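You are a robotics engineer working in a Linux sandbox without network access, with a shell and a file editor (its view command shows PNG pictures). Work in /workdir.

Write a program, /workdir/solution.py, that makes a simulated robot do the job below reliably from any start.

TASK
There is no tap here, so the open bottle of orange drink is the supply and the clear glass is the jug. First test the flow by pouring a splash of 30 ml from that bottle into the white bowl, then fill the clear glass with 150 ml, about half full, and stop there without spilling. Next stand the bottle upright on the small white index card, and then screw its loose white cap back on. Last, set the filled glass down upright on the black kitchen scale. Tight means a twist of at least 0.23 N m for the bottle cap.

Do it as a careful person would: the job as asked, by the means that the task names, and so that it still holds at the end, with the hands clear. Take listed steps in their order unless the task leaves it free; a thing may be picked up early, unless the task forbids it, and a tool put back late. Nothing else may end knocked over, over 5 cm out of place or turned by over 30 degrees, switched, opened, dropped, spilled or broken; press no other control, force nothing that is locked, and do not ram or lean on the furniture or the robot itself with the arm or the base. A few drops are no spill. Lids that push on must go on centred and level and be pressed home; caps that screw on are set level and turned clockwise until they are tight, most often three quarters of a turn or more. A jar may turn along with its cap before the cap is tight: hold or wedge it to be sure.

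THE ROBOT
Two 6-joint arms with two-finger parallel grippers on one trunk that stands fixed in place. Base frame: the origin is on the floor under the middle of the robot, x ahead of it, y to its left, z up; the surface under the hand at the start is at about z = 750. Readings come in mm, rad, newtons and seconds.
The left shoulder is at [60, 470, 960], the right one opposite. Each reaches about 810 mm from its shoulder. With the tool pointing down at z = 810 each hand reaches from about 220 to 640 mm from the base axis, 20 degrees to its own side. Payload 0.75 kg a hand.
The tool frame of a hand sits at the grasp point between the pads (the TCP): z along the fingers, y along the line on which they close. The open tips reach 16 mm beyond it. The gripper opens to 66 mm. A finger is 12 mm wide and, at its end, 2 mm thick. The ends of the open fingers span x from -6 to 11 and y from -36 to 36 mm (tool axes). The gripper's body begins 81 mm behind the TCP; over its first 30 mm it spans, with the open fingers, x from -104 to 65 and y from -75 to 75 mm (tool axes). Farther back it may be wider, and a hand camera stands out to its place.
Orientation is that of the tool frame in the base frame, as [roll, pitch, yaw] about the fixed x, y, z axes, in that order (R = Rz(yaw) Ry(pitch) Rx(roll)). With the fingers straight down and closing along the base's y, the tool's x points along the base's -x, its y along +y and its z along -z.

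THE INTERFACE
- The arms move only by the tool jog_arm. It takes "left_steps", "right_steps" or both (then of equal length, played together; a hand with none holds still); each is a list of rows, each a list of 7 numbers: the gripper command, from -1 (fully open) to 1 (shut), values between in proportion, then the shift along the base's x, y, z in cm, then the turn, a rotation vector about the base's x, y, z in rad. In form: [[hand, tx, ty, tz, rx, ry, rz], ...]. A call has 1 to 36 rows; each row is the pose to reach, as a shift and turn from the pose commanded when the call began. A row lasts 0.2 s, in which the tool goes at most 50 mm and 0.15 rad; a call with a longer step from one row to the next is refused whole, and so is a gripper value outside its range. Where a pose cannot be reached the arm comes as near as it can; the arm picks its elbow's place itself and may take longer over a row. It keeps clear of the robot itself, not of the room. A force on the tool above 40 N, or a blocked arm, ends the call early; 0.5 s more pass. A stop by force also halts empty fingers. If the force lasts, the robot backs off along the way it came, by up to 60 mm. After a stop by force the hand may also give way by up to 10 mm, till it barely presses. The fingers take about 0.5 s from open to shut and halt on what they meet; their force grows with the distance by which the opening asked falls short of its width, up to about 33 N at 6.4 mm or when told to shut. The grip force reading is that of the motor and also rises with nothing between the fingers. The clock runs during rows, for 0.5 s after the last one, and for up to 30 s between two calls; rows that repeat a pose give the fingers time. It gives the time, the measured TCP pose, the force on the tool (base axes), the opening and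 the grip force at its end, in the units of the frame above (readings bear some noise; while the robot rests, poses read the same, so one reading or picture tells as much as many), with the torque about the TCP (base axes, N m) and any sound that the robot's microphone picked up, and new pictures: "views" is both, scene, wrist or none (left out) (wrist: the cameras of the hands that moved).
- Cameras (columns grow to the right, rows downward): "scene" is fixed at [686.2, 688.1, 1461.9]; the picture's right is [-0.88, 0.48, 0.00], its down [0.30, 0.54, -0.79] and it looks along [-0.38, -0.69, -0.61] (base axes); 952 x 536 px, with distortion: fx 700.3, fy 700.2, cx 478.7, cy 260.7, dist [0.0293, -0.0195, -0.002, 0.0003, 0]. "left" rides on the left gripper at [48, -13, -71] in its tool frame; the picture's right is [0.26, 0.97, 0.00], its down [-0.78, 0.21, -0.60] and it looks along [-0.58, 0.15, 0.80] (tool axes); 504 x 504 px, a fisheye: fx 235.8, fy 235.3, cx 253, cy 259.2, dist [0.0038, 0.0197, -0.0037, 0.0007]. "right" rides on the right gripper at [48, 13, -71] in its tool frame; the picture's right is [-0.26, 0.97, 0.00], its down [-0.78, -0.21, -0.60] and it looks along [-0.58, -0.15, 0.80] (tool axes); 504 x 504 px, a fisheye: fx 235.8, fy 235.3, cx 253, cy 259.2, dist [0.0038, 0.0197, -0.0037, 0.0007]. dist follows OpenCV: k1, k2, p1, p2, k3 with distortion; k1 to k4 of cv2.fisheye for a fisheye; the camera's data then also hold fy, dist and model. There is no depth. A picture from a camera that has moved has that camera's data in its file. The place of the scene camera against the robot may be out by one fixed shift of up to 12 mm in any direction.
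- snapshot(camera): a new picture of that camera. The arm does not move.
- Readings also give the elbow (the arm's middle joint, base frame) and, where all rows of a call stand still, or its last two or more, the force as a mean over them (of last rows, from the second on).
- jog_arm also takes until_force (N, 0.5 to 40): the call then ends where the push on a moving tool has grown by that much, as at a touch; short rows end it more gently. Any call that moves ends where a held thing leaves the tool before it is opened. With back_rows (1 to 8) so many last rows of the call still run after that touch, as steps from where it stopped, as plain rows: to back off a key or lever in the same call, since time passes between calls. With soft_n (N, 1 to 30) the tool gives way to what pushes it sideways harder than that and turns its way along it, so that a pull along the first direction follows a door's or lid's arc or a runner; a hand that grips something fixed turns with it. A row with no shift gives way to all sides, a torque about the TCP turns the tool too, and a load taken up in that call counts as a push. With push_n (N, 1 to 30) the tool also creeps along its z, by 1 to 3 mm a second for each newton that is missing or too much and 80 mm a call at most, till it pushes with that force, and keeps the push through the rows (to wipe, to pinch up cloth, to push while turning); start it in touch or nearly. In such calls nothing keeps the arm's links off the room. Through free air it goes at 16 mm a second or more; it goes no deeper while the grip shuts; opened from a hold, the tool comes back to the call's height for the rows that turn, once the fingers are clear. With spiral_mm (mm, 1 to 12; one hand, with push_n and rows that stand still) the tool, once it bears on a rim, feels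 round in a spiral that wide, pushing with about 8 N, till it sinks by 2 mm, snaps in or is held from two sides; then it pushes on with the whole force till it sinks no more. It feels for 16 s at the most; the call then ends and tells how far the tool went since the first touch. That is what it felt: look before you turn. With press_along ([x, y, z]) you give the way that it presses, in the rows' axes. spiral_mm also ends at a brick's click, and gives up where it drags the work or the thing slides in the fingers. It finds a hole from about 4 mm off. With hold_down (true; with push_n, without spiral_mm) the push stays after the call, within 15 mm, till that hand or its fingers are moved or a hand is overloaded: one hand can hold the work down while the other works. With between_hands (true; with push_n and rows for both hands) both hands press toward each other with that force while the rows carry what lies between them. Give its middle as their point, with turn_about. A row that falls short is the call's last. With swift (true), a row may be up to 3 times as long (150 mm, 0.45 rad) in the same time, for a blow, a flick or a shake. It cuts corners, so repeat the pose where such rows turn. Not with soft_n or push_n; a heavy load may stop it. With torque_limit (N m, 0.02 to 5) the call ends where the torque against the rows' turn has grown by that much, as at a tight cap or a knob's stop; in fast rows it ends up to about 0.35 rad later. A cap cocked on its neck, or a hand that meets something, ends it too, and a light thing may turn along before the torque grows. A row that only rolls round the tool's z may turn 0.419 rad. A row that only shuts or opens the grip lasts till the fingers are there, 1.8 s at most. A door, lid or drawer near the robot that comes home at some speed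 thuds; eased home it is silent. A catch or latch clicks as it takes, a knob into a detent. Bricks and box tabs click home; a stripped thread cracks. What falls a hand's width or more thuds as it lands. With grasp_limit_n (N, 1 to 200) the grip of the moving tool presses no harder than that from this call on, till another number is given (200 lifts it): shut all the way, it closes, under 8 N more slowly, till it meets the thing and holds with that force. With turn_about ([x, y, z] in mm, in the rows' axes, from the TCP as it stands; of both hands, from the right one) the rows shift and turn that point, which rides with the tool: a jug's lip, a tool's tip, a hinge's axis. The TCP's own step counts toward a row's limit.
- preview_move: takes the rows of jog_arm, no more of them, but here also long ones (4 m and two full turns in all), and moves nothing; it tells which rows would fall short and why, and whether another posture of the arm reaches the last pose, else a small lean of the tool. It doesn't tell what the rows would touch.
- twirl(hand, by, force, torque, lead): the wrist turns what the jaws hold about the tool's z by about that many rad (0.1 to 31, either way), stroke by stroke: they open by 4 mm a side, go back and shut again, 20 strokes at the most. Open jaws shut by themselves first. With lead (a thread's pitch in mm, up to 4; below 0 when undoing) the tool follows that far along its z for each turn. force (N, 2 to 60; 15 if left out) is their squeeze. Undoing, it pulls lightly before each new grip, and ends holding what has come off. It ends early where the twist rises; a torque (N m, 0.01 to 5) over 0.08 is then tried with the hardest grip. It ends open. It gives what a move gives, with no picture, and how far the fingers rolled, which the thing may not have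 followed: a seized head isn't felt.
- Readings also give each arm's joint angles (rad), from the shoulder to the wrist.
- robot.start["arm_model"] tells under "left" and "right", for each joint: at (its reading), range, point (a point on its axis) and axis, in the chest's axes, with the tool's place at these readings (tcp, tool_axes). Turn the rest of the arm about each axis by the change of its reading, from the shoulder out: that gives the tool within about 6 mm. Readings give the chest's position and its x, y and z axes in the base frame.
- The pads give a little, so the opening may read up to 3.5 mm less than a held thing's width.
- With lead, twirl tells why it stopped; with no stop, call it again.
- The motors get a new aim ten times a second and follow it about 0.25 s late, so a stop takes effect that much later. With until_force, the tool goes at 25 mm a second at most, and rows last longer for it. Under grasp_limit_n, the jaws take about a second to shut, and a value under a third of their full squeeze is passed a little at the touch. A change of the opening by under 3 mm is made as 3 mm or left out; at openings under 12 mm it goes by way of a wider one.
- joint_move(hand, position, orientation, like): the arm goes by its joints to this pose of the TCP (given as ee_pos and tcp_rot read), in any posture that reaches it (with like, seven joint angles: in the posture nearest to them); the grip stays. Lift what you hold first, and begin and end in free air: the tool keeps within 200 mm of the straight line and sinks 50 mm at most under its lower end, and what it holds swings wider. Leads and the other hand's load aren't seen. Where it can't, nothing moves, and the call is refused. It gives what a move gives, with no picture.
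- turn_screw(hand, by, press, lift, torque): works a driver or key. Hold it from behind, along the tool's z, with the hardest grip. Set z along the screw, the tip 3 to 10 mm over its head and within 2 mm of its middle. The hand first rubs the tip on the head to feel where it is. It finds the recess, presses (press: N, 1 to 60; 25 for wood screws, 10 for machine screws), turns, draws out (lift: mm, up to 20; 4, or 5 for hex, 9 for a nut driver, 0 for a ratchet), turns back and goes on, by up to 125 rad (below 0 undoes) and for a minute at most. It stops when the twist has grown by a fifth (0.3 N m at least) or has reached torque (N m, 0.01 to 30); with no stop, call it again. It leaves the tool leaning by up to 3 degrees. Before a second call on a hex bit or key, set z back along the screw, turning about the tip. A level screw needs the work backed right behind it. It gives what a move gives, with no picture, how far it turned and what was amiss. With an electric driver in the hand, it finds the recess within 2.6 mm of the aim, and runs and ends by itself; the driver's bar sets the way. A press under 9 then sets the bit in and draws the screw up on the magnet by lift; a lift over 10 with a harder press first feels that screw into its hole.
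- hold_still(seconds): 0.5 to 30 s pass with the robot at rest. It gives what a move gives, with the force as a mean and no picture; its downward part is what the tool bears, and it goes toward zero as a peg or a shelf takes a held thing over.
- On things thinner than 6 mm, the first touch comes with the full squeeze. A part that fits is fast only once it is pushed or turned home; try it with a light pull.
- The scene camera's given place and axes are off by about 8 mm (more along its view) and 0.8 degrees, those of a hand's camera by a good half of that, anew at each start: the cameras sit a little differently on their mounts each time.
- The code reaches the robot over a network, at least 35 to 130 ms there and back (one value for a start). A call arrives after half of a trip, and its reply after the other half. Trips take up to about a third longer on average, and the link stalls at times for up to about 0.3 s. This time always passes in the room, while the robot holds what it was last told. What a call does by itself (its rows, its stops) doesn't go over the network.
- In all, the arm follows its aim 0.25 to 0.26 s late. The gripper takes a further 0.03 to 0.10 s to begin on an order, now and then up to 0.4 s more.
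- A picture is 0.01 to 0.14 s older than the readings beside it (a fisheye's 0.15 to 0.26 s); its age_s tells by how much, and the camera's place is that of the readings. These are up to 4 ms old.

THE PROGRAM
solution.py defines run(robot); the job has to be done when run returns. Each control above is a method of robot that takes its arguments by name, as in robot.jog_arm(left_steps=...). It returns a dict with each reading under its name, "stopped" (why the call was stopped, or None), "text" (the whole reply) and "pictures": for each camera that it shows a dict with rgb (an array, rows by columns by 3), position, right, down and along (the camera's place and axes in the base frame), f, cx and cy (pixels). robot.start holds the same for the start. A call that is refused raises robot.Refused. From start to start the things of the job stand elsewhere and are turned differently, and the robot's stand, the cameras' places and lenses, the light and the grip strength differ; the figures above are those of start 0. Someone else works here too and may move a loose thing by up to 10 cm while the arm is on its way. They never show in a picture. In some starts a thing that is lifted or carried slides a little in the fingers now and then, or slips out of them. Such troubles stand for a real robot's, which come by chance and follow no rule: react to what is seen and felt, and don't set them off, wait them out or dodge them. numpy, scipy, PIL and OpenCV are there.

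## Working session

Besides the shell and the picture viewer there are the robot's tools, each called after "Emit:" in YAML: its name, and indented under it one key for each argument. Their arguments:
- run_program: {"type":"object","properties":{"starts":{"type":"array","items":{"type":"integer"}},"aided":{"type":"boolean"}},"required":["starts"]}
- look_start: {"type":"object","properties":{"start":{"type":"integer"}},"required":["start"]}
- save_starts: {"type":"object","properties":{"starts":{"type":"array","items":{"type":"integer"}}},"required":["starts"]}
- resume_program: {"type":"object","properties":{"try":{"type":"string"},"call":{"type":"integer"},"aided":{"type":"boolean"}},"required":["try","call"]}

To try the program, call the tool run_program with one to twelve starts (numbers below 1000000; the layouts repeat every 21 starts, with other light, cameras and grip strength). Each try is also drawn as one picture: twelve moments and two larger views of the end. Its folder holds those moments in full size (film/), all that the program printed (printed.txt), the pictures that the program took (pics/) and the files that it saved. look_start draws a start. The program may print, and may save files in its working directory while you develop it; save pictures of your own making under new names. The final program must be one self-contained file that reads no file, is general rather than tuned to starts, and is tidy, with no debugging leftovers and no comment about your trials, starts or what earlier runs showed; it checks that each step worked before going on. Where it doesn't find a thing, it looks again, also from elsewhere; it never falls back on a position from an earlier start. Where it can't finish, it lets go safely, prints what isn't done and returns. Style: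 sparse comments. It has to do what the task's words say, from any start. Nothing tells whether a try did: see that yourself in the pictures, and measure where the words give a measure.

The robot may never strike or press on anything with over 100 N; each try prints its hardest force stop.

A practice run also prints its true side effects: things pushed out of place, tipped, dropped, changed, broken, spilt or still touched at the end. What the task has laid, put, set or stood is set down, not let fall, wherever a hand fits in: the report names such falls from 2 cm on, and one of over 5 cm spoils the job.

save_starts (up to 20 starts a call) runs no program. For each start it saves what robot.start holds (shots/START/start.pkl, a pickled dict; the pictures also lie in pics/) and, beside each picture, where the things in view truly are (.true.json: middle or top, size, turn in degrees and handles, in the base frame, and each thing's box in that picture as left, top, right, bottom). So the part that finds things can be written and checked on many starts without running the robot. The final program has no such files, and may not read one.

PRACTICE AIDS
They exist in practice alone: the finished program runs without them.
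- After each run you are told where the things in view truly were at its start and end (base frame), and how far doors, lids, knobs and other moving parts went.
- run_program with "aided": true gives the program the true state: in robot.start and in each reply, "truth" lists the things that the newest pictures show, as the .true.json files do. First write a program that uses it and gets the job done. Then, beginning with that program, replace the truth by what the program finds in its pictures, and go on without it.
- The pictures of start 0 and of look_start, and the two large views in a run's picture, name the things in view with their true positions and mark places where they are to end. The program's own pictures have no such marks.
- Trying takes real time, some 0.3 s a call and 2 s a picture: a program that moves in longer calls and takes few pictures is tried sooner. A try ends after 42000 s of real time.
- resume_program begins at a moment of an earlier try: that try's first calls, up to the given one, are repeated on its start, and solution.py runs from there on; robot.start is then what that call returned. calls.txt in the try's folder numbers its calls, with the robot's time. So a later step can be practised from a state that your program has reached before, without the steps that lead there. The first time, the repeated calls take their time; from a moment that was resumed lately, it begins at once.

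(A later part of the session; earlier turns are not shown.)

```bash
cd /workdir; cat src/d_job.py
```

```text
class Job:
    # Hand, its place, its yaw and pitch, and the spot on the table that it then overlooks.
    VIEWS = [('left', (400, 280, 1090), (-1.2, 1.5), (430, 230)), ('right', (360, -160, 1090), (0.8, 1.2), (440, -80)),
             ('left', (420, 170, 1090), (-1.2, 1.2), (430, 80)), ('right', (420, -240, 1090), (1.2, 1.3), (450, -170)),
             ('left', (310, 200, 1070), (-1.2, 1.35), (370, 110)), ('left', (480, 400, 1090), (-0.6, 1.5), (430, 380))]
    SURE = {'bottle': 0.8, 'bowl': 0.75, 'glass': 0.75, 'cap': 0.8, 'card': 0.8, 'scale': 0.7}
    BODIES = {'bottle': [(36, 150), (20, 204)], 'glass': [(40, 92)], 'bowl': [(75, 68)]}
    CARRY = TABLE + 310
    # The cap is tight at these twists (N m) once it has been turned so far; its thread ends after three quarters of a turn.
    TURNS, TWISTS = (4.4, 4.85, 5.4), (0.7, 0.4, 0.3)

    def __init__(self, robot):
        self.bot = Bot(robot)
        self.left, self.right = self.bot.left, self.bot.right
        self.eyes = {arm: Eye(arm) for arm in (self.left, self.right)}
        self.place, self.yaw = {}, {}
        self.hold = None
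        self.bottle, self.bottle_weight, self.most_slide = BOTTLE, 4.4, 6.5
        self.to_fill, self.bowl_gauge = [BOWL, GLASS], BowlGauge()
        self.card_up = UP
        self.to_left = np.zeros(3)
        self.turned = 0.0

    def note(self, shape, seen):
        self.place[shape.name], self.yaw[shape.name] = seen.level, seen.yaw

    def survey(self, shapes, arms):
        """Look over the table from one place after another, until these things are found."""
        best, used = {}, set()
        known = self.place.get(shapes[0].name)
        for name, p, angles, spot in sorted(self.VIEWS, key=lambda view: 0 if known is None else span(view[3], known)):
            arm = getattr(self.bot, name)
            wanted = [shape for shape in shapes if best.get(shape.name, 0) < self.SURE[shape.name]]
            if wanted and arm in arms:
                arm.travel(arm.inverse(np.array(p, float), tool(*angles)))
                used.add(arm)
                view = self.eyes[arm].look()
                for shape in wanted:
                    seen = view.find(shape, spot, 260)
                    if seen and seen.score > best.get(shape.name, self.SURE[shape.name] - 0.15):
                        best[shape.name] = seen.score
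                        self.note(shape, seen)
        for arm in used - {arms[0]}:
            arm.park()
        for shape in shapes:
            if shape.name not in best:
                raise Trouble(f'the {shape.name} was not found')

    def sight(self, arm, shape, radius, view=None):
        """Look for a thing near its last known place."""
        seen = (view or self.eyes[arm].look()).find(shape, self.place[shape.name], radius)
        if not seen or seen.score < self.SURE[shape.name] - 0.2:
            return None
        self.note(shape, seen)
        return seen

    def approach(self, arm, shape, pose, stations):
        """Near a thing by way of stations (so far back, so far up), looking at each.

        pose(place) gives the hand's offset from the thing and its orientation. Gives the pose and the true vertical.
        """
        for attempt in range(6):
            offset, R = pose(self.place[shape.name])
            up = UP
            for index, (back, rise) in enumerate(stations):
                expected = self.place[shape.name]
                p = expected + offset - R[:, 2] * back + UP * rise
                if index:
                    arm.line(p, tilt_to(up) @ R, within=2.5)
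                else:
                    arm.travel(arm.inverse(p + UP * 30 * (attempt % 3), R))
                    start = arm.p
                seen = self.sight(arm, shape, 30 if index else 130)
                if not seen or span(seen.level, expected) > (22 if index else 45):
                    break
                up = seen.up + up * (index > 0)
                up /= np.linalg.norm(up)
            else:
                return seen.level + offset, tilt_to(up) @ R, up
            if index:
                arm.line(start)
            if not seen:
                self.survey([shape], [arm])
        raise Trouble(f'the {shape.name} could not be approached')

    def room(self, arm, p, R, *others):
        """The gap between the hand and the nearest of these standing things."""
        return min(arm.room(p, R, self.place[name], radius, TABLE + top) for name in others for radius, top in self.BODIES[name])

    def gap(self, p, radius, *others):
        """The gap between a thing carried low and the nearest of these standing things, as far as it matters."""
        return min(30, *(span(p, self.place[name]) - radius - self.BODIES[name][0][0] for name in others))

    def side_on(self, arm, place, rise=1.5, depth=9.0, askew=0.5, pitch=0.06):
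        """A level hand, camera on top, with the fingertips round the bottle's axis; best turned outward by askew."""
        def pose(turn):
            R = tool(arm.bearing(place) - arm.side * turn, pitch, np.pi)
            return UP * rise - depth * R[:, 2], R

        def merit(turn):
            offset, R = pose(turn)
            gap = min(self.room(arm, place + offset - back * R[:, 2], R, 'glass', 'bowl') for back in (0, 25, 50))
            return min(gap, 25) - 10 * abs(turn - askew) - max(arm.reach(place + offset, R) - Arm.EASY_REACH, 0)

        return pose(max(np.arange(askew / 2, 1.2, 0.05), key=merit))

    def from_above(self, arm, place, grip, others, steepest, reach, roll=0.0):
        """The steepest hand that reaches this place, clear of the standing things. grip(R) is its offset from the place."""
        def pose(angles):
            R = tool(arm.bearing(place) - arm.side * angles[0], angles[1], roll)
            return grip(R), R

        def merit(angles):
            offset, R = pose(angles)
            p = place + offset
            if not (arm.can(p, R, reach) and arm.can(p - R[:, 2] * 110, R)):
                return -1e3
            gap = min(self.room(arm, p - R[:, 2] * back, R, *others) for back in (0, 55, 110))
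            return min(gap, 30) + 12 * angles[1] - 5 * abs(angles[0])

        turns = np.arange(0.4 if roll else -1.5, 1.51, 0.15)
        angles = max(((turn, pitch) for turn in turns for pitch in np.arange(steepest, 0.5, -0.07)), key=merit)
        if merit(angles) == -1e3:
            raise Trouble(f'the {arm.name} hand cannot reach {np.round(place).tolist()}')
        return pose(angles)

    def carry(self, arm, take, use):
        """Take a thing and do something with it, gripping anew if it slides in the fingers or slips out."""
        for _ in range(10):
            try:
                try:
                    take(arm)
                    return use()
                except Slid:
                    self.put_back()
            except Lost:
                arm.release()
                arm.line(arm.p + UP * 50)
                if span(arm.p, self.hold.origin[0]) > 60:
                    self.survey([self.hold.shape], [arm, self.left if arm is self.right else self.right])
        raise Trouble('the thing would not stay in the fingers')

    def set_down(self, p):
        """Lower what is held until it stands, which should be with the hand at about this place, and let go."""
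        arm = self.hold.arm
        arm.held_width -= 5
        arm.line(p + UP * 14, step=14, within=3)
        if not arm.lower(p[2] - 35):
            raise Lost('nothing took the weight of the held thing')
        arm.release(arm.opening + 10)
        if self.hold.shape is GLASS:
            arm.set_opening(30)
            arm.line(arm.p + UP * 50, step=12)
        else:
            arm.set_opening(66)
            arm.line(arm.p - arm.R[:, 2] * 70 + UP * 45)

    def put_back(self):
        hold = self.hold
        p, R = hold.origin
        hold.arm.held_width -= 5
        hold.inspect()
        if hold.shape is CAP:
            hold.arm.travel(hold.arm.inverse(p + UP * 35, R))
        else:
            if hold.shape is not GLASS:
                away = at(p + R @ hold.first - self.place['glass'], 0)
                p = p + away * max(90 / np.linalg.norm(away) - 1, 0)
            hold.arm.line(at(p, max(hold.arm.p[2], p[2] + 35)), hold.upright(R), step=20, within=6)
        self.set_down(p + UP * hold.slide)

    def take_bottle(self, arm):
        """Take the bottle by its neck and lift it off the table."""
        for _ in range(4):
            p, R, up = self.approach(arm, self.bottle, lambda place: self.side_on(arm, place), [(100, 80), (45, 5), (0, 0)])
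            if np.linalg.norm(p - arm.p) > 1.5:
                arm.line(p, R, within=2)
            if 33 < arm.set_opening(0) < 43:
                hold = self.hold = Hold(self.eyes[arm], self.bottle, self.place['bottle'], up)
                if hold.seen and hold.point[0] > -7 and 1 < hold.point[2] < 11:
                    arm.held_width, arm.load = 34.8, self.bottle_weight
                    arm.pick_up(42)
                    return self.check_bottle()
            arm.release()
            arm.line(arm.p - arm.R[:, 2] * 60)
        raise Trouble('the bottle could not be gripped')

    def check_bottle(self, slide=9.5):
        if self.hold.inspect() and (self.hold.point[0] < -slide or self.hold.point[2] > 15):
            self.most_slide += 0.7
            raise Slid('the bottle has slid')

    def hoist_bottle(self):
        self.hold.arm.hoist(self.CARRY, lambda p: self.gap(p, 36, 'glass', 'bowl'))
        self.check_bottle()

    def beside_glass(self, spout, place):
        """The right hand's pose in which its camera is beside the glass, as high as the drink is to rise."""
        arm = self.right
        for away in range(90, 260, 10):
            for turn in (0.3, 0.45, 0.6):
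                yaw = arm.bearing(place) + turn
                p, R = place - away * heading(yaw) - UP * 38, tool(yaw, 0.6)
                if arm.can(p, R, 535) and arm.room_to(p, R, *spout.pose(1.5, spout.over)) > 45:
                    return p, R
        raise Trouble('the glass cannot be watched')

    def overlook_glass(self, spout):
        p, R = self.beside_glass(spout, spout.place)
        if span(self.right.p, p) > 60:
            self.right.travel(self.right.inverse(p + UP * 175, R))
        return p, R

    def watch_glass(self, spout):
        """Bring the right camera down beside the glass. Gives no gauge if the glass has gone."""
        arm = self.right
        p, R = self.overlook_glass(spout)
        for rise in (175, 135, 205):
            arm.line(p + UP * rise, R)
            seen = self.eyes[arm].look().find(GLASS, spout.place, 55)
            if seen and seen.score > 0.55:
                p, R = self.beside_glass(spout, seen.level)
                arm.line(p + UP * 62, tilt_to(seen.up) @ R, step=18)
                if arm.lower(p[2] + 10, 10):
                    break
                arm.line(p, tilt_to(seen.up) @ R, step=8, within=2.5)
                return GlassGauge(self.eyes[arm], seen.level, seen.up)
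        return None

    def pour_into(self, spout):
        if spout.shape is GLASS:
            spout.hover()
            self.overlook_glass(spout)
        for _ in range(4):
            if not spout.search(3):
                self.right.park()
                if not spout.search():
                    raise Trouble(f'the {spout.shape.name} was not found')
            found = spout.place
            gauge = self.bowl_gauge if spout.shape is BOWL else self.watch_glass(spout)
            if gauge and spout.aim() and span(spout.place, found) < 25 and gauge.ready(spout):
                if not spout.pour(gauge):
                    raise Trouble(f'the {spout.shape.name} did not get its {gauge.TARGET} ml')
                self.left.load = self.bottle_weight = self.bottle_weight - 0.01 * gauge.TARGET
                return
            self.right.park()
        raise Trouble(f'the bottle could not be brought over the {spout.shape.name}')

    def pour_all(self):
        self.hoist_bottle()
        for shape in list(self.to_fill):
            # With the lip sunk between the fingers, the drink would run over them.
            self.check_bottle(self.most_slide)
            spout = Spout(self.hold, shape, self.place[shape.name])
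            try:
                self.pour_into(spout)
                self.to_fill.remove(shape)
            finally:
                self.place[shape.name] = spout.place
                spout.straighten()
                self.right.park()
        self.put_back()
        if not self.sight(self.left, BOTTLE, 40):
            self.survey([BOTTLE], [self.left])

    def pour(self):
        self.right.park()
        self.survey([BOTTLE, BOWL, GLASS], [self.left, self.right])
        self.carry(self.left, self.take_bottle, self.pour_all)
        self.left.park()

    def draw_card(self):
        """Where the left hand could not reach a bottle on the card, a fingertip draws the card a little nearer."""
        arm, far = self.right, span(self.place['card'], self.left.shoulder)

        def pose(place):
            return self.from_above(arm, place, lambda R: -R @ [11, 0, 16], ['bottle', 'glass'], 1.3, 535)

        if far > 805:
            p, R, _ = self.approach(arm, CARD, pose, [(110, 0)])
            arm.set_opening(0)
            arm.line(p + UP * 22, R, step=14, within=2.5)
            if arm.lower(p[2] - 30):
                pull = at(self.left.shoulder - p, 0) * min(far - 795, 35) / far
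                arm.follow(arm.straight(arm.p + pull, arm.R, 4.0), press=3.0)
            arm.line(arm.p + UP * 50)
            arm.release()

    def spot_on_card(self):
        """The card's middle, or so far along the card that the left hand can reach the bottle to hold it."""
        shifts = sorted(((along, across, 0) for along in range(-28, 29) for across in range(-4, 5)), key=np.linalg.norm)
        spots = self.place['card'] + shifts @ rot_z(self.yaw['card']).T
        return min(spots, key=lambda spot: max(span(spot + self.to_left, self.left.shoulder), 797))

    def stand_bottle(self):
        arm, seen_by_left = self.right, self.place['bottle']

        def over_card(card):
            offset, R = self.side_on(arm, at(card, TABLE + 187))
            return offset + UP * 187, R

        def take(arm):
            self.take_bottle(arm)
            if span(seen_by_left, self.place['bottle']) < 40 and span(seen_by_left, self.place['card']) > 70:
                self.to_left = at(seen_by_left - self.place['bottle'], 0)

        self.survey([CARD, CAP], [arm, self.left])
        self.draw_card()
        self.card_up = self.approach(arm, CARD, over_card, [(70, 50)])[2]
        self.carry(arm, take, self.onto_card)
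        self.mend_stand()

    def mend_stand(self):
        for _ in range(3):
            if self.on_card():
                return
            self.carry(self.right, self.take_bottle, self.onto_card)
        raise Trouble('the bottle does not stand on the card')
< truncated lines 319-331 >
..._ = rot_z(-self.yaw['card']) @ (self.place['bottle'] - self.place['card'])
        return abs(along) < 40 and abs(across) < 17

    def onto_card(self):
        arm, hold, spot = self.right, self.hold, self.spot_on_card()
        way = [arm.p + (spot - arm.p) * u for u in np.linspace(0.3, 1, 8)]
        if arm.burden(arm.q) > 565 or min(self.gap(p, 36, 'glass') for p in way) < 12:
            self.hoist_bottle()
        R = self.side_on(arm, at(spot, TABLE + 187))[1]
        # The loaded hand droops, which swings the bottle's foot back.
        ahead = 6 * R[:, 2]
        arm.line(at(spot + ahead - R @ hold.point, arm.p[2]), hold.upright(R, self.card_up), step=18)
        self.check_bottle()
        self.place['bottle'] = at(spot, spot[2] + 185)
        self.set_down(at(spot + ahead - R @ hold.point, hold.origin[0][2] + hold.slide))

    def cap_pitch(self):
        """The steepest pitch at which the right hand can turn the cap on the bottle."""
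        arm, p = self.right, self.place['bottle'] + UP * 28
        for pitch in np.arange(np.pi / 2, 0.55, -0.05):
            R = tool(arm.bearing(p) + 0.75, pitch)
            if arm.can(p, R, 535) and arm.can(p - R[:, 2] * 50, R, 550):
                return pitch
        raise Trouble('the right hand cannot reach the top of the bottle')

    def cap_grip(self, R):
        """From the middle of the cap's top to the hand, with the fingertips 3 mm short of the cap's lower edge."""
        return at(-R @ [5, 0, 10], -12 - (R @ [11, 0, 16])[2])

    def take_cap(self, arm):
        def pose(place):
            return self.from_above(arm, place, self.cap_grip, ['bottle', 'glass'], self.cap_pitch(), 535)

        for _ in range(4):
            p, R, up = self.approach(arm, CAP, pose, [(110, 0), (25, 10)])
            arm.line(p + UP * 8, R, step=10, within=2)
            arm.line(p, R, step=4, within=2)
            if 36 < arm.set_opening(0) < 44:
                self.hold = Hold(self.eyes[arm], CAP, self.place['cap'], up)
                arm.held_width = arm.opening
                arm.line(arm.p + UP * 25, step=8)
                return arm.line(arm.p - arm.R[:, 2] * 60)
            arm.release()
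            arm.line(arm.p - arm.R[:, 2] * 60)
        raise Trouble('the cap could not be gripped')

    def hold_bottle(self):
        """The left fingertips take the bottle's shoulder; the farther it stands, the lower, where it is wider.

        Gives the place of the ring by the left arm's readings.
        """
        arm, seen_by_right = self.left, self.place['bottle']

        def pose(place):
            far = span(place, arm.shoulder)
            lower = np.clip(1.7 * (far - 806), 0, 25)
            return self.side_on(arm, place, -19 - lower, max(10, far - 789), 0.2, 0.06 + lower / 200)

        self.place['bottle'] = seen_by_right + self.to_left
        back = max(60.0, span(self.place['bottle'], arm.shoulder) - 750)
        _, _, up = self.approach(arm, self.bottle, pose, [(back + 50, 100), (back, 35)])
        for _ in range(3):
            offset, R = pose(self.place['bottle'])
            p = self.place['bottle'] + offset
            if np.linalg.norm(p - arm.p) < 6:
                break
            (arm.stretch if arm.reach(p, R) > arm.EASY_REACH else arm.line)(p, tilt_to(up) @ R)
            self.sight(arm, self.bottle, 20)
        arm.set_opening(0)
        if not self.clamped:
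            arm.release()
        ring = self.place['bottle']
        self.place['bottle'] = seen_by_right if span(ring - self.to_left, seen_by_right) < 25 else ring - self.to_left
        return ring

    @property
    def clamped(self):
        return self.left.grip > 0 and self.left.opening > 43

    def hands_off(self):
        with suppress(Trouble):
            self.right.line(self.right.p + UP * 40, within=8)
        self.right.park()
        # Open fingers would sink onto the bottle's shoulder if the arm still leaned on it.
        self.left.follow([self.left.q], learn=False, lean=-1)
        self.left.release()
        self.left.draw_in(min(520, self.left.reach(self.left.p, self.left.R) - 40))
        self.left.park()

    def stroke_yaws(self, pitch, ring):
        """The yaws from and to which the right hand can turn the cap beside the left hand."""
        arm, p = self.right, self.place['bottle'] + UP * 28
        for least in (8, 3, -2):
            runs = [[]]
            for yaw in arm.bearing(p) + np.arange(-0.8, 1.1, 0.1):
                R = tool(yaw, pitch)
                if arm.can(p, R) and arm.room_to(ring + UP * 24 + self.cap_grip(R), R, self.left.p, self.left.R) > least:
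                    runs[-1].append(yaw)
                else:
                    runs.append([])
            yaws = max(runs, key=len)
            if len(yaws) > 5:
                return yaws[-1], max(yaws[0], yaws[-1] - 1.4)
        raise Trouble('there is no room to turn the cap')

    def over_neck(self, R):
        """Bring the cap to just above the neck. Gives the place of the ring."""
        arm, hold = self.right, self.hold
        ring = self.place['bottle']
        for rise in (58, 45, 45):
            arm.line(ring + UP * rise - R @ hold.point, R, step=8, within=3)
            view = self.eyes[arm].look()
            hold.inspect(view)
            up = arm.R @ hold.axis
            seen = view.hide(hold.place, up, (21, 0), (21, -15)).held(NECK, ring, up, 0.01, 12)
            if seen.score > 0.4:
                ring = seen.place + (up - UP) * rise
                if rise < 50 and span(ring, hold.place) < 5:
                    break
        return ring

    def check_cap(self):
        """A cap that is pressed off its middle can turn between the pads."""
        arm, hold = self.right, self.hold
        view, up = self.eyes[arm].look(), arm.R @ hold.axis
        level = view.held(CAP, hold.place, up, 0.02)
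        free = view.held(CAP, level.place, up, 0.2)
        if free.score > level.score + 0.1 and free.up @ up < np.cos(0.17):
            arm.line(arm.p + UP * 25, step=8, within=6)
            raise Slid('the cap has turned in the fingers')

    def seat_cap(self, R):
        """Hook the cap's near edge over the neck's lip, then level it: it sinks 9 mm, onto the thread."""
        arm, hold = self.right, self.hold
        arm.travel(arm.inverse(self.place['bottle'] - R @ [25, 0, 75], R))
        self.sight(arm, BOTTLE, 35)
        R = hold.upright(R)
        up, ahead, tilted = R @ hold.axis, np.cross(R[:, 1], UP), rot(-0.08 * R[:, 1]) @ R
        highest = -np.inf
        for short, past in ((8, 3), (6, 4), (9, 2), (5, 5), (7, 3), (10, 4)):
            neck, edge = self.over_neck(R) - 15 * (up - UP), hold.point - 15 * hold.axis
            arm.line(at(neck - short * ahead - tilted @ edge, arm.p[2]), tilted, step=6, within=1.2)
            if not arm.lower(arm.p[2] - 42, 3.0):
                break
            highest = max(highest, hold.place[2])
            arm.follow(arm.straight(at(neck + past * ahead - tilted @ edge, arm.p[2]), tilted, 1.2), press=3.0)
            arm.follow(arm.straight(arm.p + (arm.R - R) @ edge + ahead - 5 * UP, R, 1.2, 0.02, edge), press=3.0, rest=3)
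            arm.relax()
            self.check_cap()
            if hold.place[2] < highest - 5.5:
                self.place['cap'], self.bottle = hold.place, CAPPED
                return
            arm.line(arm.p + UP * (highest + 11 - hold.place[2]), step=6, within=4)
        raise Slid('the cap did not go onto the neck')

    def over_cap(self, R):
        """Bring the open hand to just above the cap on the bottle. Gives the middle of the cap's top."""
        arm = self.right
        if arm.grip > 0:
            arm.relax()
            arm.release(58)
            arm.line(arm.p + UP * 18, step=10, within=6)
        for rise in (18, 18, 60, 18, 18):
            expected = self.place['cap']
            arm.line(expected + self.cap_grip(R) + UP * rise, R, within=3)
            view = self.eyes[arm].look()
            seen = view.find(CAP._replace(height=210), expected, rise + 8)
            # An open neck is as round as the cap, but dark inside.
            if seen and seen.score > 0.5 and view.whiteness(seen.place, 12) > 115:
                self.place['cap'] = seen.place
                if rise < 20 and span(seen.place, expected) < 15:
                    return seen.place
        self.bottle = BOTTLE
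        raise Lost('the cap is not on the bottle')

    def twist(self):
        """The twist between cap and bottle: the mean of what the two wrists feel."""
        axis = self.right.R[:, 2]
        return float(self.right.read('wrist_torque') @ axis / axis[2] - self.left.read('wrist_torque')[2]) / 2

    def turn_cap(self, pose, stroke):
        """One stroke; near the end of the thread it goes in steps. Gives whether the cap is tight."""
        arm, start, before = self.right, self.right.R, self.turned
        free = float(np.clip(self.TURNS[0] - before, 0.15, stroke))
        angles = np.arange(free, stroke + 0.01, 0.12) if stroke - free > 0.6 else [free]
        for last, angle in zip([0, *angles], angles):
            steps = [0, *ease(int((angle - last) / 0.06) + 1)]
            stopped = arm.follow([pose(last + (angle - last) * u) for u in steps], press=3.0, rest=2)
            self.turned = before - rotvec(arm.R @ start.T)[2]
            if stopped or not self.clamped:
                break
            if self.twist() > np.interp(self.turned, self.TURNS, self.TWISTS, left=np.inf):
                return True
        return False

    def tighten_cap(self, stroke):
        """Turn the cap stroke by stroke. The hand's error differs between the two ends of a stroke, so both are measured."""
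        arm = self.right
        initial = rot_z(stroke) @ arm.R
        self.turned = 0.0
        end, top = self.over_cap(arm.R), self.over_cap(initial)
        shift, clamps = end - top, 1

        def pose(angle):
            R = rot_z(-angle) @ initial
            error = rot_z((stroke - angle) / 2) @ shift * np.sin(angle / 2) / np.sin(stroke / 2)
            return arm.inverse(top + error + self.cap_grip(R), R)

        for _ in range(int(8 / stroke) + 4):
            if not self.clamped and clamps < 4:
                clamps += 1
                self.hands_off()
                self.hold_bottle()
                arm.travel(arm.inverse(top + self.cap_grip(initial) + UP * 60, initial))
                top = self.over_cap(initial)
            arm.line(top + self.cap_grip(initial), initial, step=6, within=2)
            if 36 < arm.set_opening(0) < 44 and self.turn_cap(pose, stroke):
                self.over_cap(arm.R)
                return
            self.place['cap'] = top
            top = self.over_cap(initial)
        raise Trouble('the cap did not get tight')

    def screw_on(self):
        arm, hold = self.right, self.hold
        pitch = np.arcsin(-hold.origin[1][2, 2])
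        arm.park()
        try:
            first, last = self.stroke_yaws(pitch, self.hold_bottle())
            self.seat_cap(hold.upright(tool(last, pitch)))
            self.tighten_cap(first - last)
        finally:
            self.hands_off()

    def cap_bottle(self):
        self.carry(self.right, self.take_cap, self.screw_on)
        self.approach(self.right, CAPPED, lambda place: self.side_on(self.right, place), [(70, 45)])
        self.mend_stand()
        self.right.park()

    def on_rim(self, place):
        """A hand that pinches the glass's wall at one side, with the fingers' lower edges clear of the rim behind."""
        def grip(R):
            slope = np.tan(np.arcsin(-R[2, 2]) - 0.35)
            depth, side = np.clip(26 * slope, 14, 27), np.sign((self.left.shoulder - place) @ R[:, 1])
            return R @ [-1, 38 * side, -16] + np.cross(UP, R[:, 1]) * (depth / slope - 9) / 2 - UP * depth

        return self.from_above(self.left, place, grip, ['bottle', 'bowl'], 1.4, 535, np.pi)

    def take_glass(self, arm):
        self.approach(arm, SCALE, lambda place: self.on_rim(place + UP * 92), [(90, 190)])
        arm.set_opening(30)
        for _ in range(4):
            p, R, up = self.approach(arm, GLASS, self.on_rim, [(90, 60), (0, 45)])
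            arm.line(p + UP * 36, R, step=10, within=2.5)
            arm.line(p, R, step=8, within=2.5)
            if 1 < arm.set_opening(0) < 12:
                self.hold = Hold(self.eyes[arm], GLASS, self.place['glass'], up)
                arm.held_width, arm.load = 0.0, 4.2
                arm.pick_up(35)
                if self.hold.inspect() and self.hold.slide < 9:
                    return
                self.put_back()
            else:
                arm.release(30)
                arm.line(arm.p + UP * 50, step=12)
        raise Trouble('the glass could not be gripped')

    def onto_scale(self):
        arm, hold = self.left, self.hold
        arm.hoist(hold.origin[0][2] + 60, lambda p: self.gap(p, 80, 'bowl', 'bottle'))
        for _ in range(3):
            scale, R = self.place['scale'], hold.origin[1]
            R = hold.upright(rot_z(arm.bearing(scale) - arm.bearing(hold.origin[0])) @ R)
            arm.line(at(scale - R @ hold.point, arm.p[2]), R, step=14, turn=0.05)
            hold.inspect()
            seen = hold.view((41, 0), (37, -92)).find(SCALE, scale, 110)
            if not seen or seen.score < self.SURE['scale'] or span(seen.level, scale) < 20:
                break
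            self.note(SCALE, seen)
        self.place['glass'] = hold.place
        self.set_down(at(arm.p, hold.origin[0][2] + 18 + hold.slide))

    def weigh_glass(self):
        self.survey([SCALE], [self.left, self.right])
        self.carry(self.left, self.take_glass, self.onto_scale)
        seen = self.eyes[self.left].look().find(GLASS._replace(height=110), self.place['glass'], 40)
        self.left.park()
        if not seen or seen.score < 0.3 or span(seen.level, self.place['scale']) > 45:
            raise Trouble('the glass does not stand on the scale')

    def steps(self):
        yield 'pour 30 ml into the bowl and 150 ml into the glass', self.pour
        yield 'stand the bottle on the card', self.stand_bottle
        yield 'screw the cap on', self.cap_bottle
        yield 'set the glass on the scale', self.weigh_glass

    def give_up(self):
        """Set down what is held and take the hands away."""
        with suppress(Trouble):
            if self.hold and self.hold.arm.held_width is not None:
                self.put_back()
        for arm in (self.right, self.left):
            with suppress(Trouble):
                if arm.held_width is None:
                    arm.release()
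                    arm.park()


def run(robot):
    job = Job(robot)
    steps = list(job.steps())
    for index, (_, step) in enumerate(steps):
        try:
            step()
        except Trouble as trouble:
            job.give_up()
            print(f'Stopped, as {trouble}. Not done:', '; '.join(name for name, _ in steps[index:]))
            return
    print('Done.')
```

```bash
cd /workdir; cat src/c_pour.py; sed -n 316,334p src/d_job.py
```

```text
class Spout:
    """The mouth of the bottle in the left hand, over a vessel. The bottle tilts to the hand's right, about the fingers' length.

    Offsets are (ahead, left, up) from over the vessel's middle.
    """

    READY, LAST = 1.15, 1.75
    BESIDE = (-25, 25, 0)
    LOOKOUTS = (-45, 60, 10), (-20, 60, 10), BESIDE, (-45, 130, 40), (25, 60, 40), (-45, -10, 40), (-105, 60, 40), (40, 120, 40)
    LAG, GLANCE = 0.9, 0.17

    def __init__(self, hold, shape, place):
        self.hold, self.arm, self.shape = hold, hold.arm, shape
        self.place, self.up, self.yaw = place, UP, 0.0
        self.over = (-12, 14, -12) if shape is BOWL else (14, 10, 0)
        self.face()

    @property
    def tilt(self):
        return float(np.arccos(self.arm.R @ self.hold.axis @ self.up))

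    def pose(self, tilt, offset):
        """The hand's pose, high enough for the bottle's foot to clear everything."""
        hold, level = self.hold, tool(self.yaw, 0.06, np.pi)
        R = tilt_to(self.up) @ rot(heading(self.yaw) * tilt) @ tilt_to(level @ hold.axis).T @ level
        rise = max(92 + 232 * np.cos(tilt) + 35.5 * np.sin(tilt), 150)
        mouth = self.place + rot_z(self.yaw) @ offset + (rise - self.shape.height) * UP
        return mouth - R @ (hold.point + 17 * hold.axis), R

    def room(self, offset):
        """How much room the bottle's foot, the hand's body and the wrist have to the robot's stand and in the arm's reach."""
        p, R = self.pose(self.READY, offset)
        foot, body = p + R @ (self.hold.point - 187 * self.hold.axis), p + R @ [-104, 0, -96]
        reach = self.arm.reach(p, R)
        return min(foot[0] - 225, span(body, self.arm.shoulder) - 135, reach - 165, Arm.EASY_REACH - reach)

    def face(self):
        def room(yaw):
            self.yaw = yaw
            return min(self.room(self.BESIDE), self.room(self.over), 30)

        self.yaw = max(self.arm.bearing(self.place) + np.arange(0.4, 1.3, 0.05), key=room)

    def checked(self, stopped):
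        if stopped:
            raise Trouble(f'the left arm was stopped: {stopped}')

    def sweep(self, tilt, offset, step=0.06):
        start = self.tilt
        path = [start + (tilt - start) * u for u in ease(int(abs(tilt - start) / step) + 1)]
        self.checked(self.arm.follow([self.arm.inverse(*self.pose(angle, offset)) for angle in path]))

    def roll(self, *angles):
        """Tilt by the last joint alone, a row for each angle."""
        self.checked(self.arm.send([self.arm.aim + [0, 0, 0, 0, 0, self.arm.side * angle] for angle in angles]))

    def locate(self, radius):
        """Much of the vessel is hidden, so a poor fit counts only where the vessel is expected."""
        seen = self.hold.view(*BOTTLE_RINGS).find(self.shape, self.place, radius)
        if not seen or seen.score < (0.44 if span(seen.level, self.place) < 35 else 0.55):
            return False
        self.place, self.up = seen.level, seen.up
        return True

    def lookouts(self):
        return [offset for offset in self.LOOKOUTS if offset is self.BESIDE or self.room(offset) > 0]

    def hover(self):
        """Come to the side of the vessel with the bottle upright, which is easiest on the grip."""
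        self.arm.line(*self.pose(0, self.lookouts()[0]), step=22, turn=0.06, within=8)

    def search(self, count=None):
        """Tilt the bottle out of the camera's way and look for the vessel, from so many places at most."""
        if self.tilt < 0.5:
            self.hover()
            self.sweep(self.READY, self.lookouts()[0])
        for offset in self.lookouts()[:count]:
            self.arm.line(*self.pose(self.READY, offset), step=16, within=8)
            if self.locate(130):
                self.face()
                return True
        return False

    def aim(self):
        """Bring the mouth over the vessel; gives whether the vessel is still there."""
        for _ in range(4):
            self.arm.line(*self.pose(self.READY, self.BESIDE), step=14, turn=0.03, within=3)
            if not self.locate(25):
                return False
            if span(self.pose(self.READY, self.BESIDE)[0], self.arm.p) < 6:
                break
        self.arm.line(*self.pose(self.READY, self.over), step=10, turn=0.03, within=2.5)
        return True

    def pour(self, gauge):
        """Pour until the gauge shows its target; gives whether it does."""
        self.sweep(gauge.START, self.over, 0.035)
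        amount = gauge()
        for attempt in range(4):
            if amount > gauge.TARGET - gauge.SLACK or self.tilt > self.LAST - 0.15:
                break
            if attempt:
                self.roll(0.05, 0.085, 0.1)
            self.run_to(gauge)
            self.roll(-0.06, -0.095, -0.11, -0.11, -0.11, -0.11)
            amount = (gauge() + gauge()) / 2
        return amount > gauge.TARGET - gauge.SLACK

    def run_to(self, gauge):
        """Tilt on while the flow is too weak, and end when what is under way will make up the target."""
        history, clock, glances = [], self.arm.bot.state['t'], 0
        for _ in range(400):
            clock, glances = clock + self.GLANCE, glances + 1
            history.append((clock, gauge()))
            recent = np.array([entry for entry in history if entry[0] > clock - gauge.MEMORY])
            if len(recent) < 2:
                continue
            flow, amount = np.polyfit(recent[:, 0] - clock, recent[:, 1], 1)
            missing = gauge.TARGET - amount
            if missing < np.clip(flow, 0, 20) * self.LAG or self.tilt > self.LAST:
                return
            if glances >= 2 and flow < np.clip(missing / 4, 2.5, gauge.FLOW):
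                self.roll(gauge.STEP if missing > 60 else 0.011)
                clock, glances = self.arm.bot.state['t'], 0

    def straighten(self):
        """Turn the bottle upright again, even if it slides meanwhile."""
        if self.arm.opening > 25 and self.tilt > 0.3:
            width, self.arm.held_width = self.arm.held_width, 25.0
            mouth = self.hold.place + 17 * self.arm.R @ self.hold.axis
            self.sweep(0, rot_z(-self.yaw) @ at(mouth - self.place, self.over[2]))
            self.arm.held_width = width


class BowlGauge:
    """The deeper the pool in the white bowl, the less blue comes back from its floor. Gives ml."""

    TARGET, SLACK, FLOW = 30, 6, 2.5
    START, STEP, MEMORY = 1.345, 0.011, 1.25
    FLOOR = np.vstack([circle(radius, -60, 3 * radius, None, 0).points for radius in range(3, 32, 2)])
    WALL = np.vstack([circle(radius, z, 120, None, 0).points for radius, z in ((68, -12), (65, -21), (62, -29))])

    def __init__(self):
        self.spout, self.dry = None, None

    def ready(self, spout):
        self.spout = spout
        return spout.locate(25)

    def colours(self, view, points):
        pixels = view.standing(self.spout.place, self.spout.up, points)
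        pixels = pixels[view.sample(view.clear, pixels) > 0]
        red, blue = (view.sample(view.rgb[..., channel], pixels) + 2 for channel in (0, 2))
        if len(red) < 40:
            raise Trouble('the inside of the bowl cannot be seen')
        return red, np.log(red / blue)

    def __call__(self):
        view = self.spout.hold.view(*BOTTLE_RINGS)
        (wall_red, wall), (floor_red, floor) = self.colours(view, self.WALL), self.colours(view, self.FLOOR)
        lit = 0.45 * min(np.percentile(wall_red, 80), floor_red.max())
        tint = floor[floor_red > lit].mean() - np.median(wall[wall_red > lit])
        self.dry = tint if self.dry is None else min(self.dry, tint)
        return 61 * (tint - self.dry)


class GlassGauge:
    """The right camera looks at the glass from the side, to see the drink's height between floor and rim. Gives ml."""

    TARGET, SLACK, FLOW = 150, 8, 20
    START, STEP, MEMORY = 1.385, 0.023, 2.4
    DEPTHS = np.arange(12, 72, 0.25)
    WALL = np.array([[-36 * heading(angle) - UP * depth for angle in np.linspace(-0.8, 0.8, 17)] for depth in DEPTHS])
    SHIFTS = np.stack(np.meshgrid(np.arange(-21, 22, 3), np.arange(-24, 25, 4), np.arange(-25, 16)), -1).reshape(-1, 3)
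    LEAST = 40

    def __init__(self, eye, place, up):
        view = eye.look()
        self.eye, self.up, self.expected = eye, up, view.tcp + tilt_to(up) @ (place - view.tcp)
        self.facing = rot_z(np.arctan2(*(self.expected - view.centre)[1::-1]))
        self.seen = self.fit(view)

    def fit(self, view):
        frame, match = tilt_to(self.up) @ self.facing, 1.0
        places = self.expected + self.SHIFTS @ frame.T
        for edge in GLASS_FROM_SIDE.outline(0):
            pixels, inward = view.trace(places[:, None] + edge.points[::2] @ frame.T, edge.tangents[::2] @ frame.T)
            match = match * (np.clip(view.across(edge, pixels, inward, 2.2), 0, 1).mean(1) + 0.1)
        return view.held(GLASS_FROM_SIDE, places[np.argmax(match)], self.up, 0.02)

    def ready(self, _):
        before, self.seen = self.seen, self.fit(self.eye.look())
        return self.seen.score > 0.6 * before.score and span(self.seen.place, before.place) < 22

    def __call__(self):
        view = self.eye.look()
        pixels = view.project(self.seen.place + self.WALL @ (tilt_to(self.seen.up) @ self.facing).T)
        red, green = (view.sample(view.rgb[..., channel], pixels) + 4 for channel in (0, 1))
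        redness = np.median((red - green) / (red + green), 1)
        clear, full = np.median(redness[:60]), redness.max()
        if full - clear < 0.22:
            return self.LEAST
        return max(150 + 3.85 * (39 - self.DEPTHS[np.argmax(redness > (clear + full) / 2)]), self.LEAST)
                return
            self.carry(self.right, self.take_bottle, self.onto_card)
        raise Trouble('the bottle does not stand on the card')

    def on_card(self):
        """Whether the bottle stands on the card. It hides much of it, so a poor fit counts only where the card is expected."""
        view, card = self.eyes[self.right].look(), self.place['card']
        if not self.sight(self.right, self.bottle, 40, view):
            return False
        view.hide(self.place['bottle'], UP, *BOTTLE_RINGS)
        seen = view.polish(CARD, view.refine(CARD, card, self.yaw['card']), card, 30)
        if seen.score > 0.5:
            self.note(CARD, seen)
        else:
            self.sight(self.right, CARD, 130, view)
        along, across, _ = rot_z(-self.yaw['card']) @ (self.place['bottle'] - self.place['card'])
        return abs(along) < 40 and abs(across) < 17

    def onto_card(self):
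```

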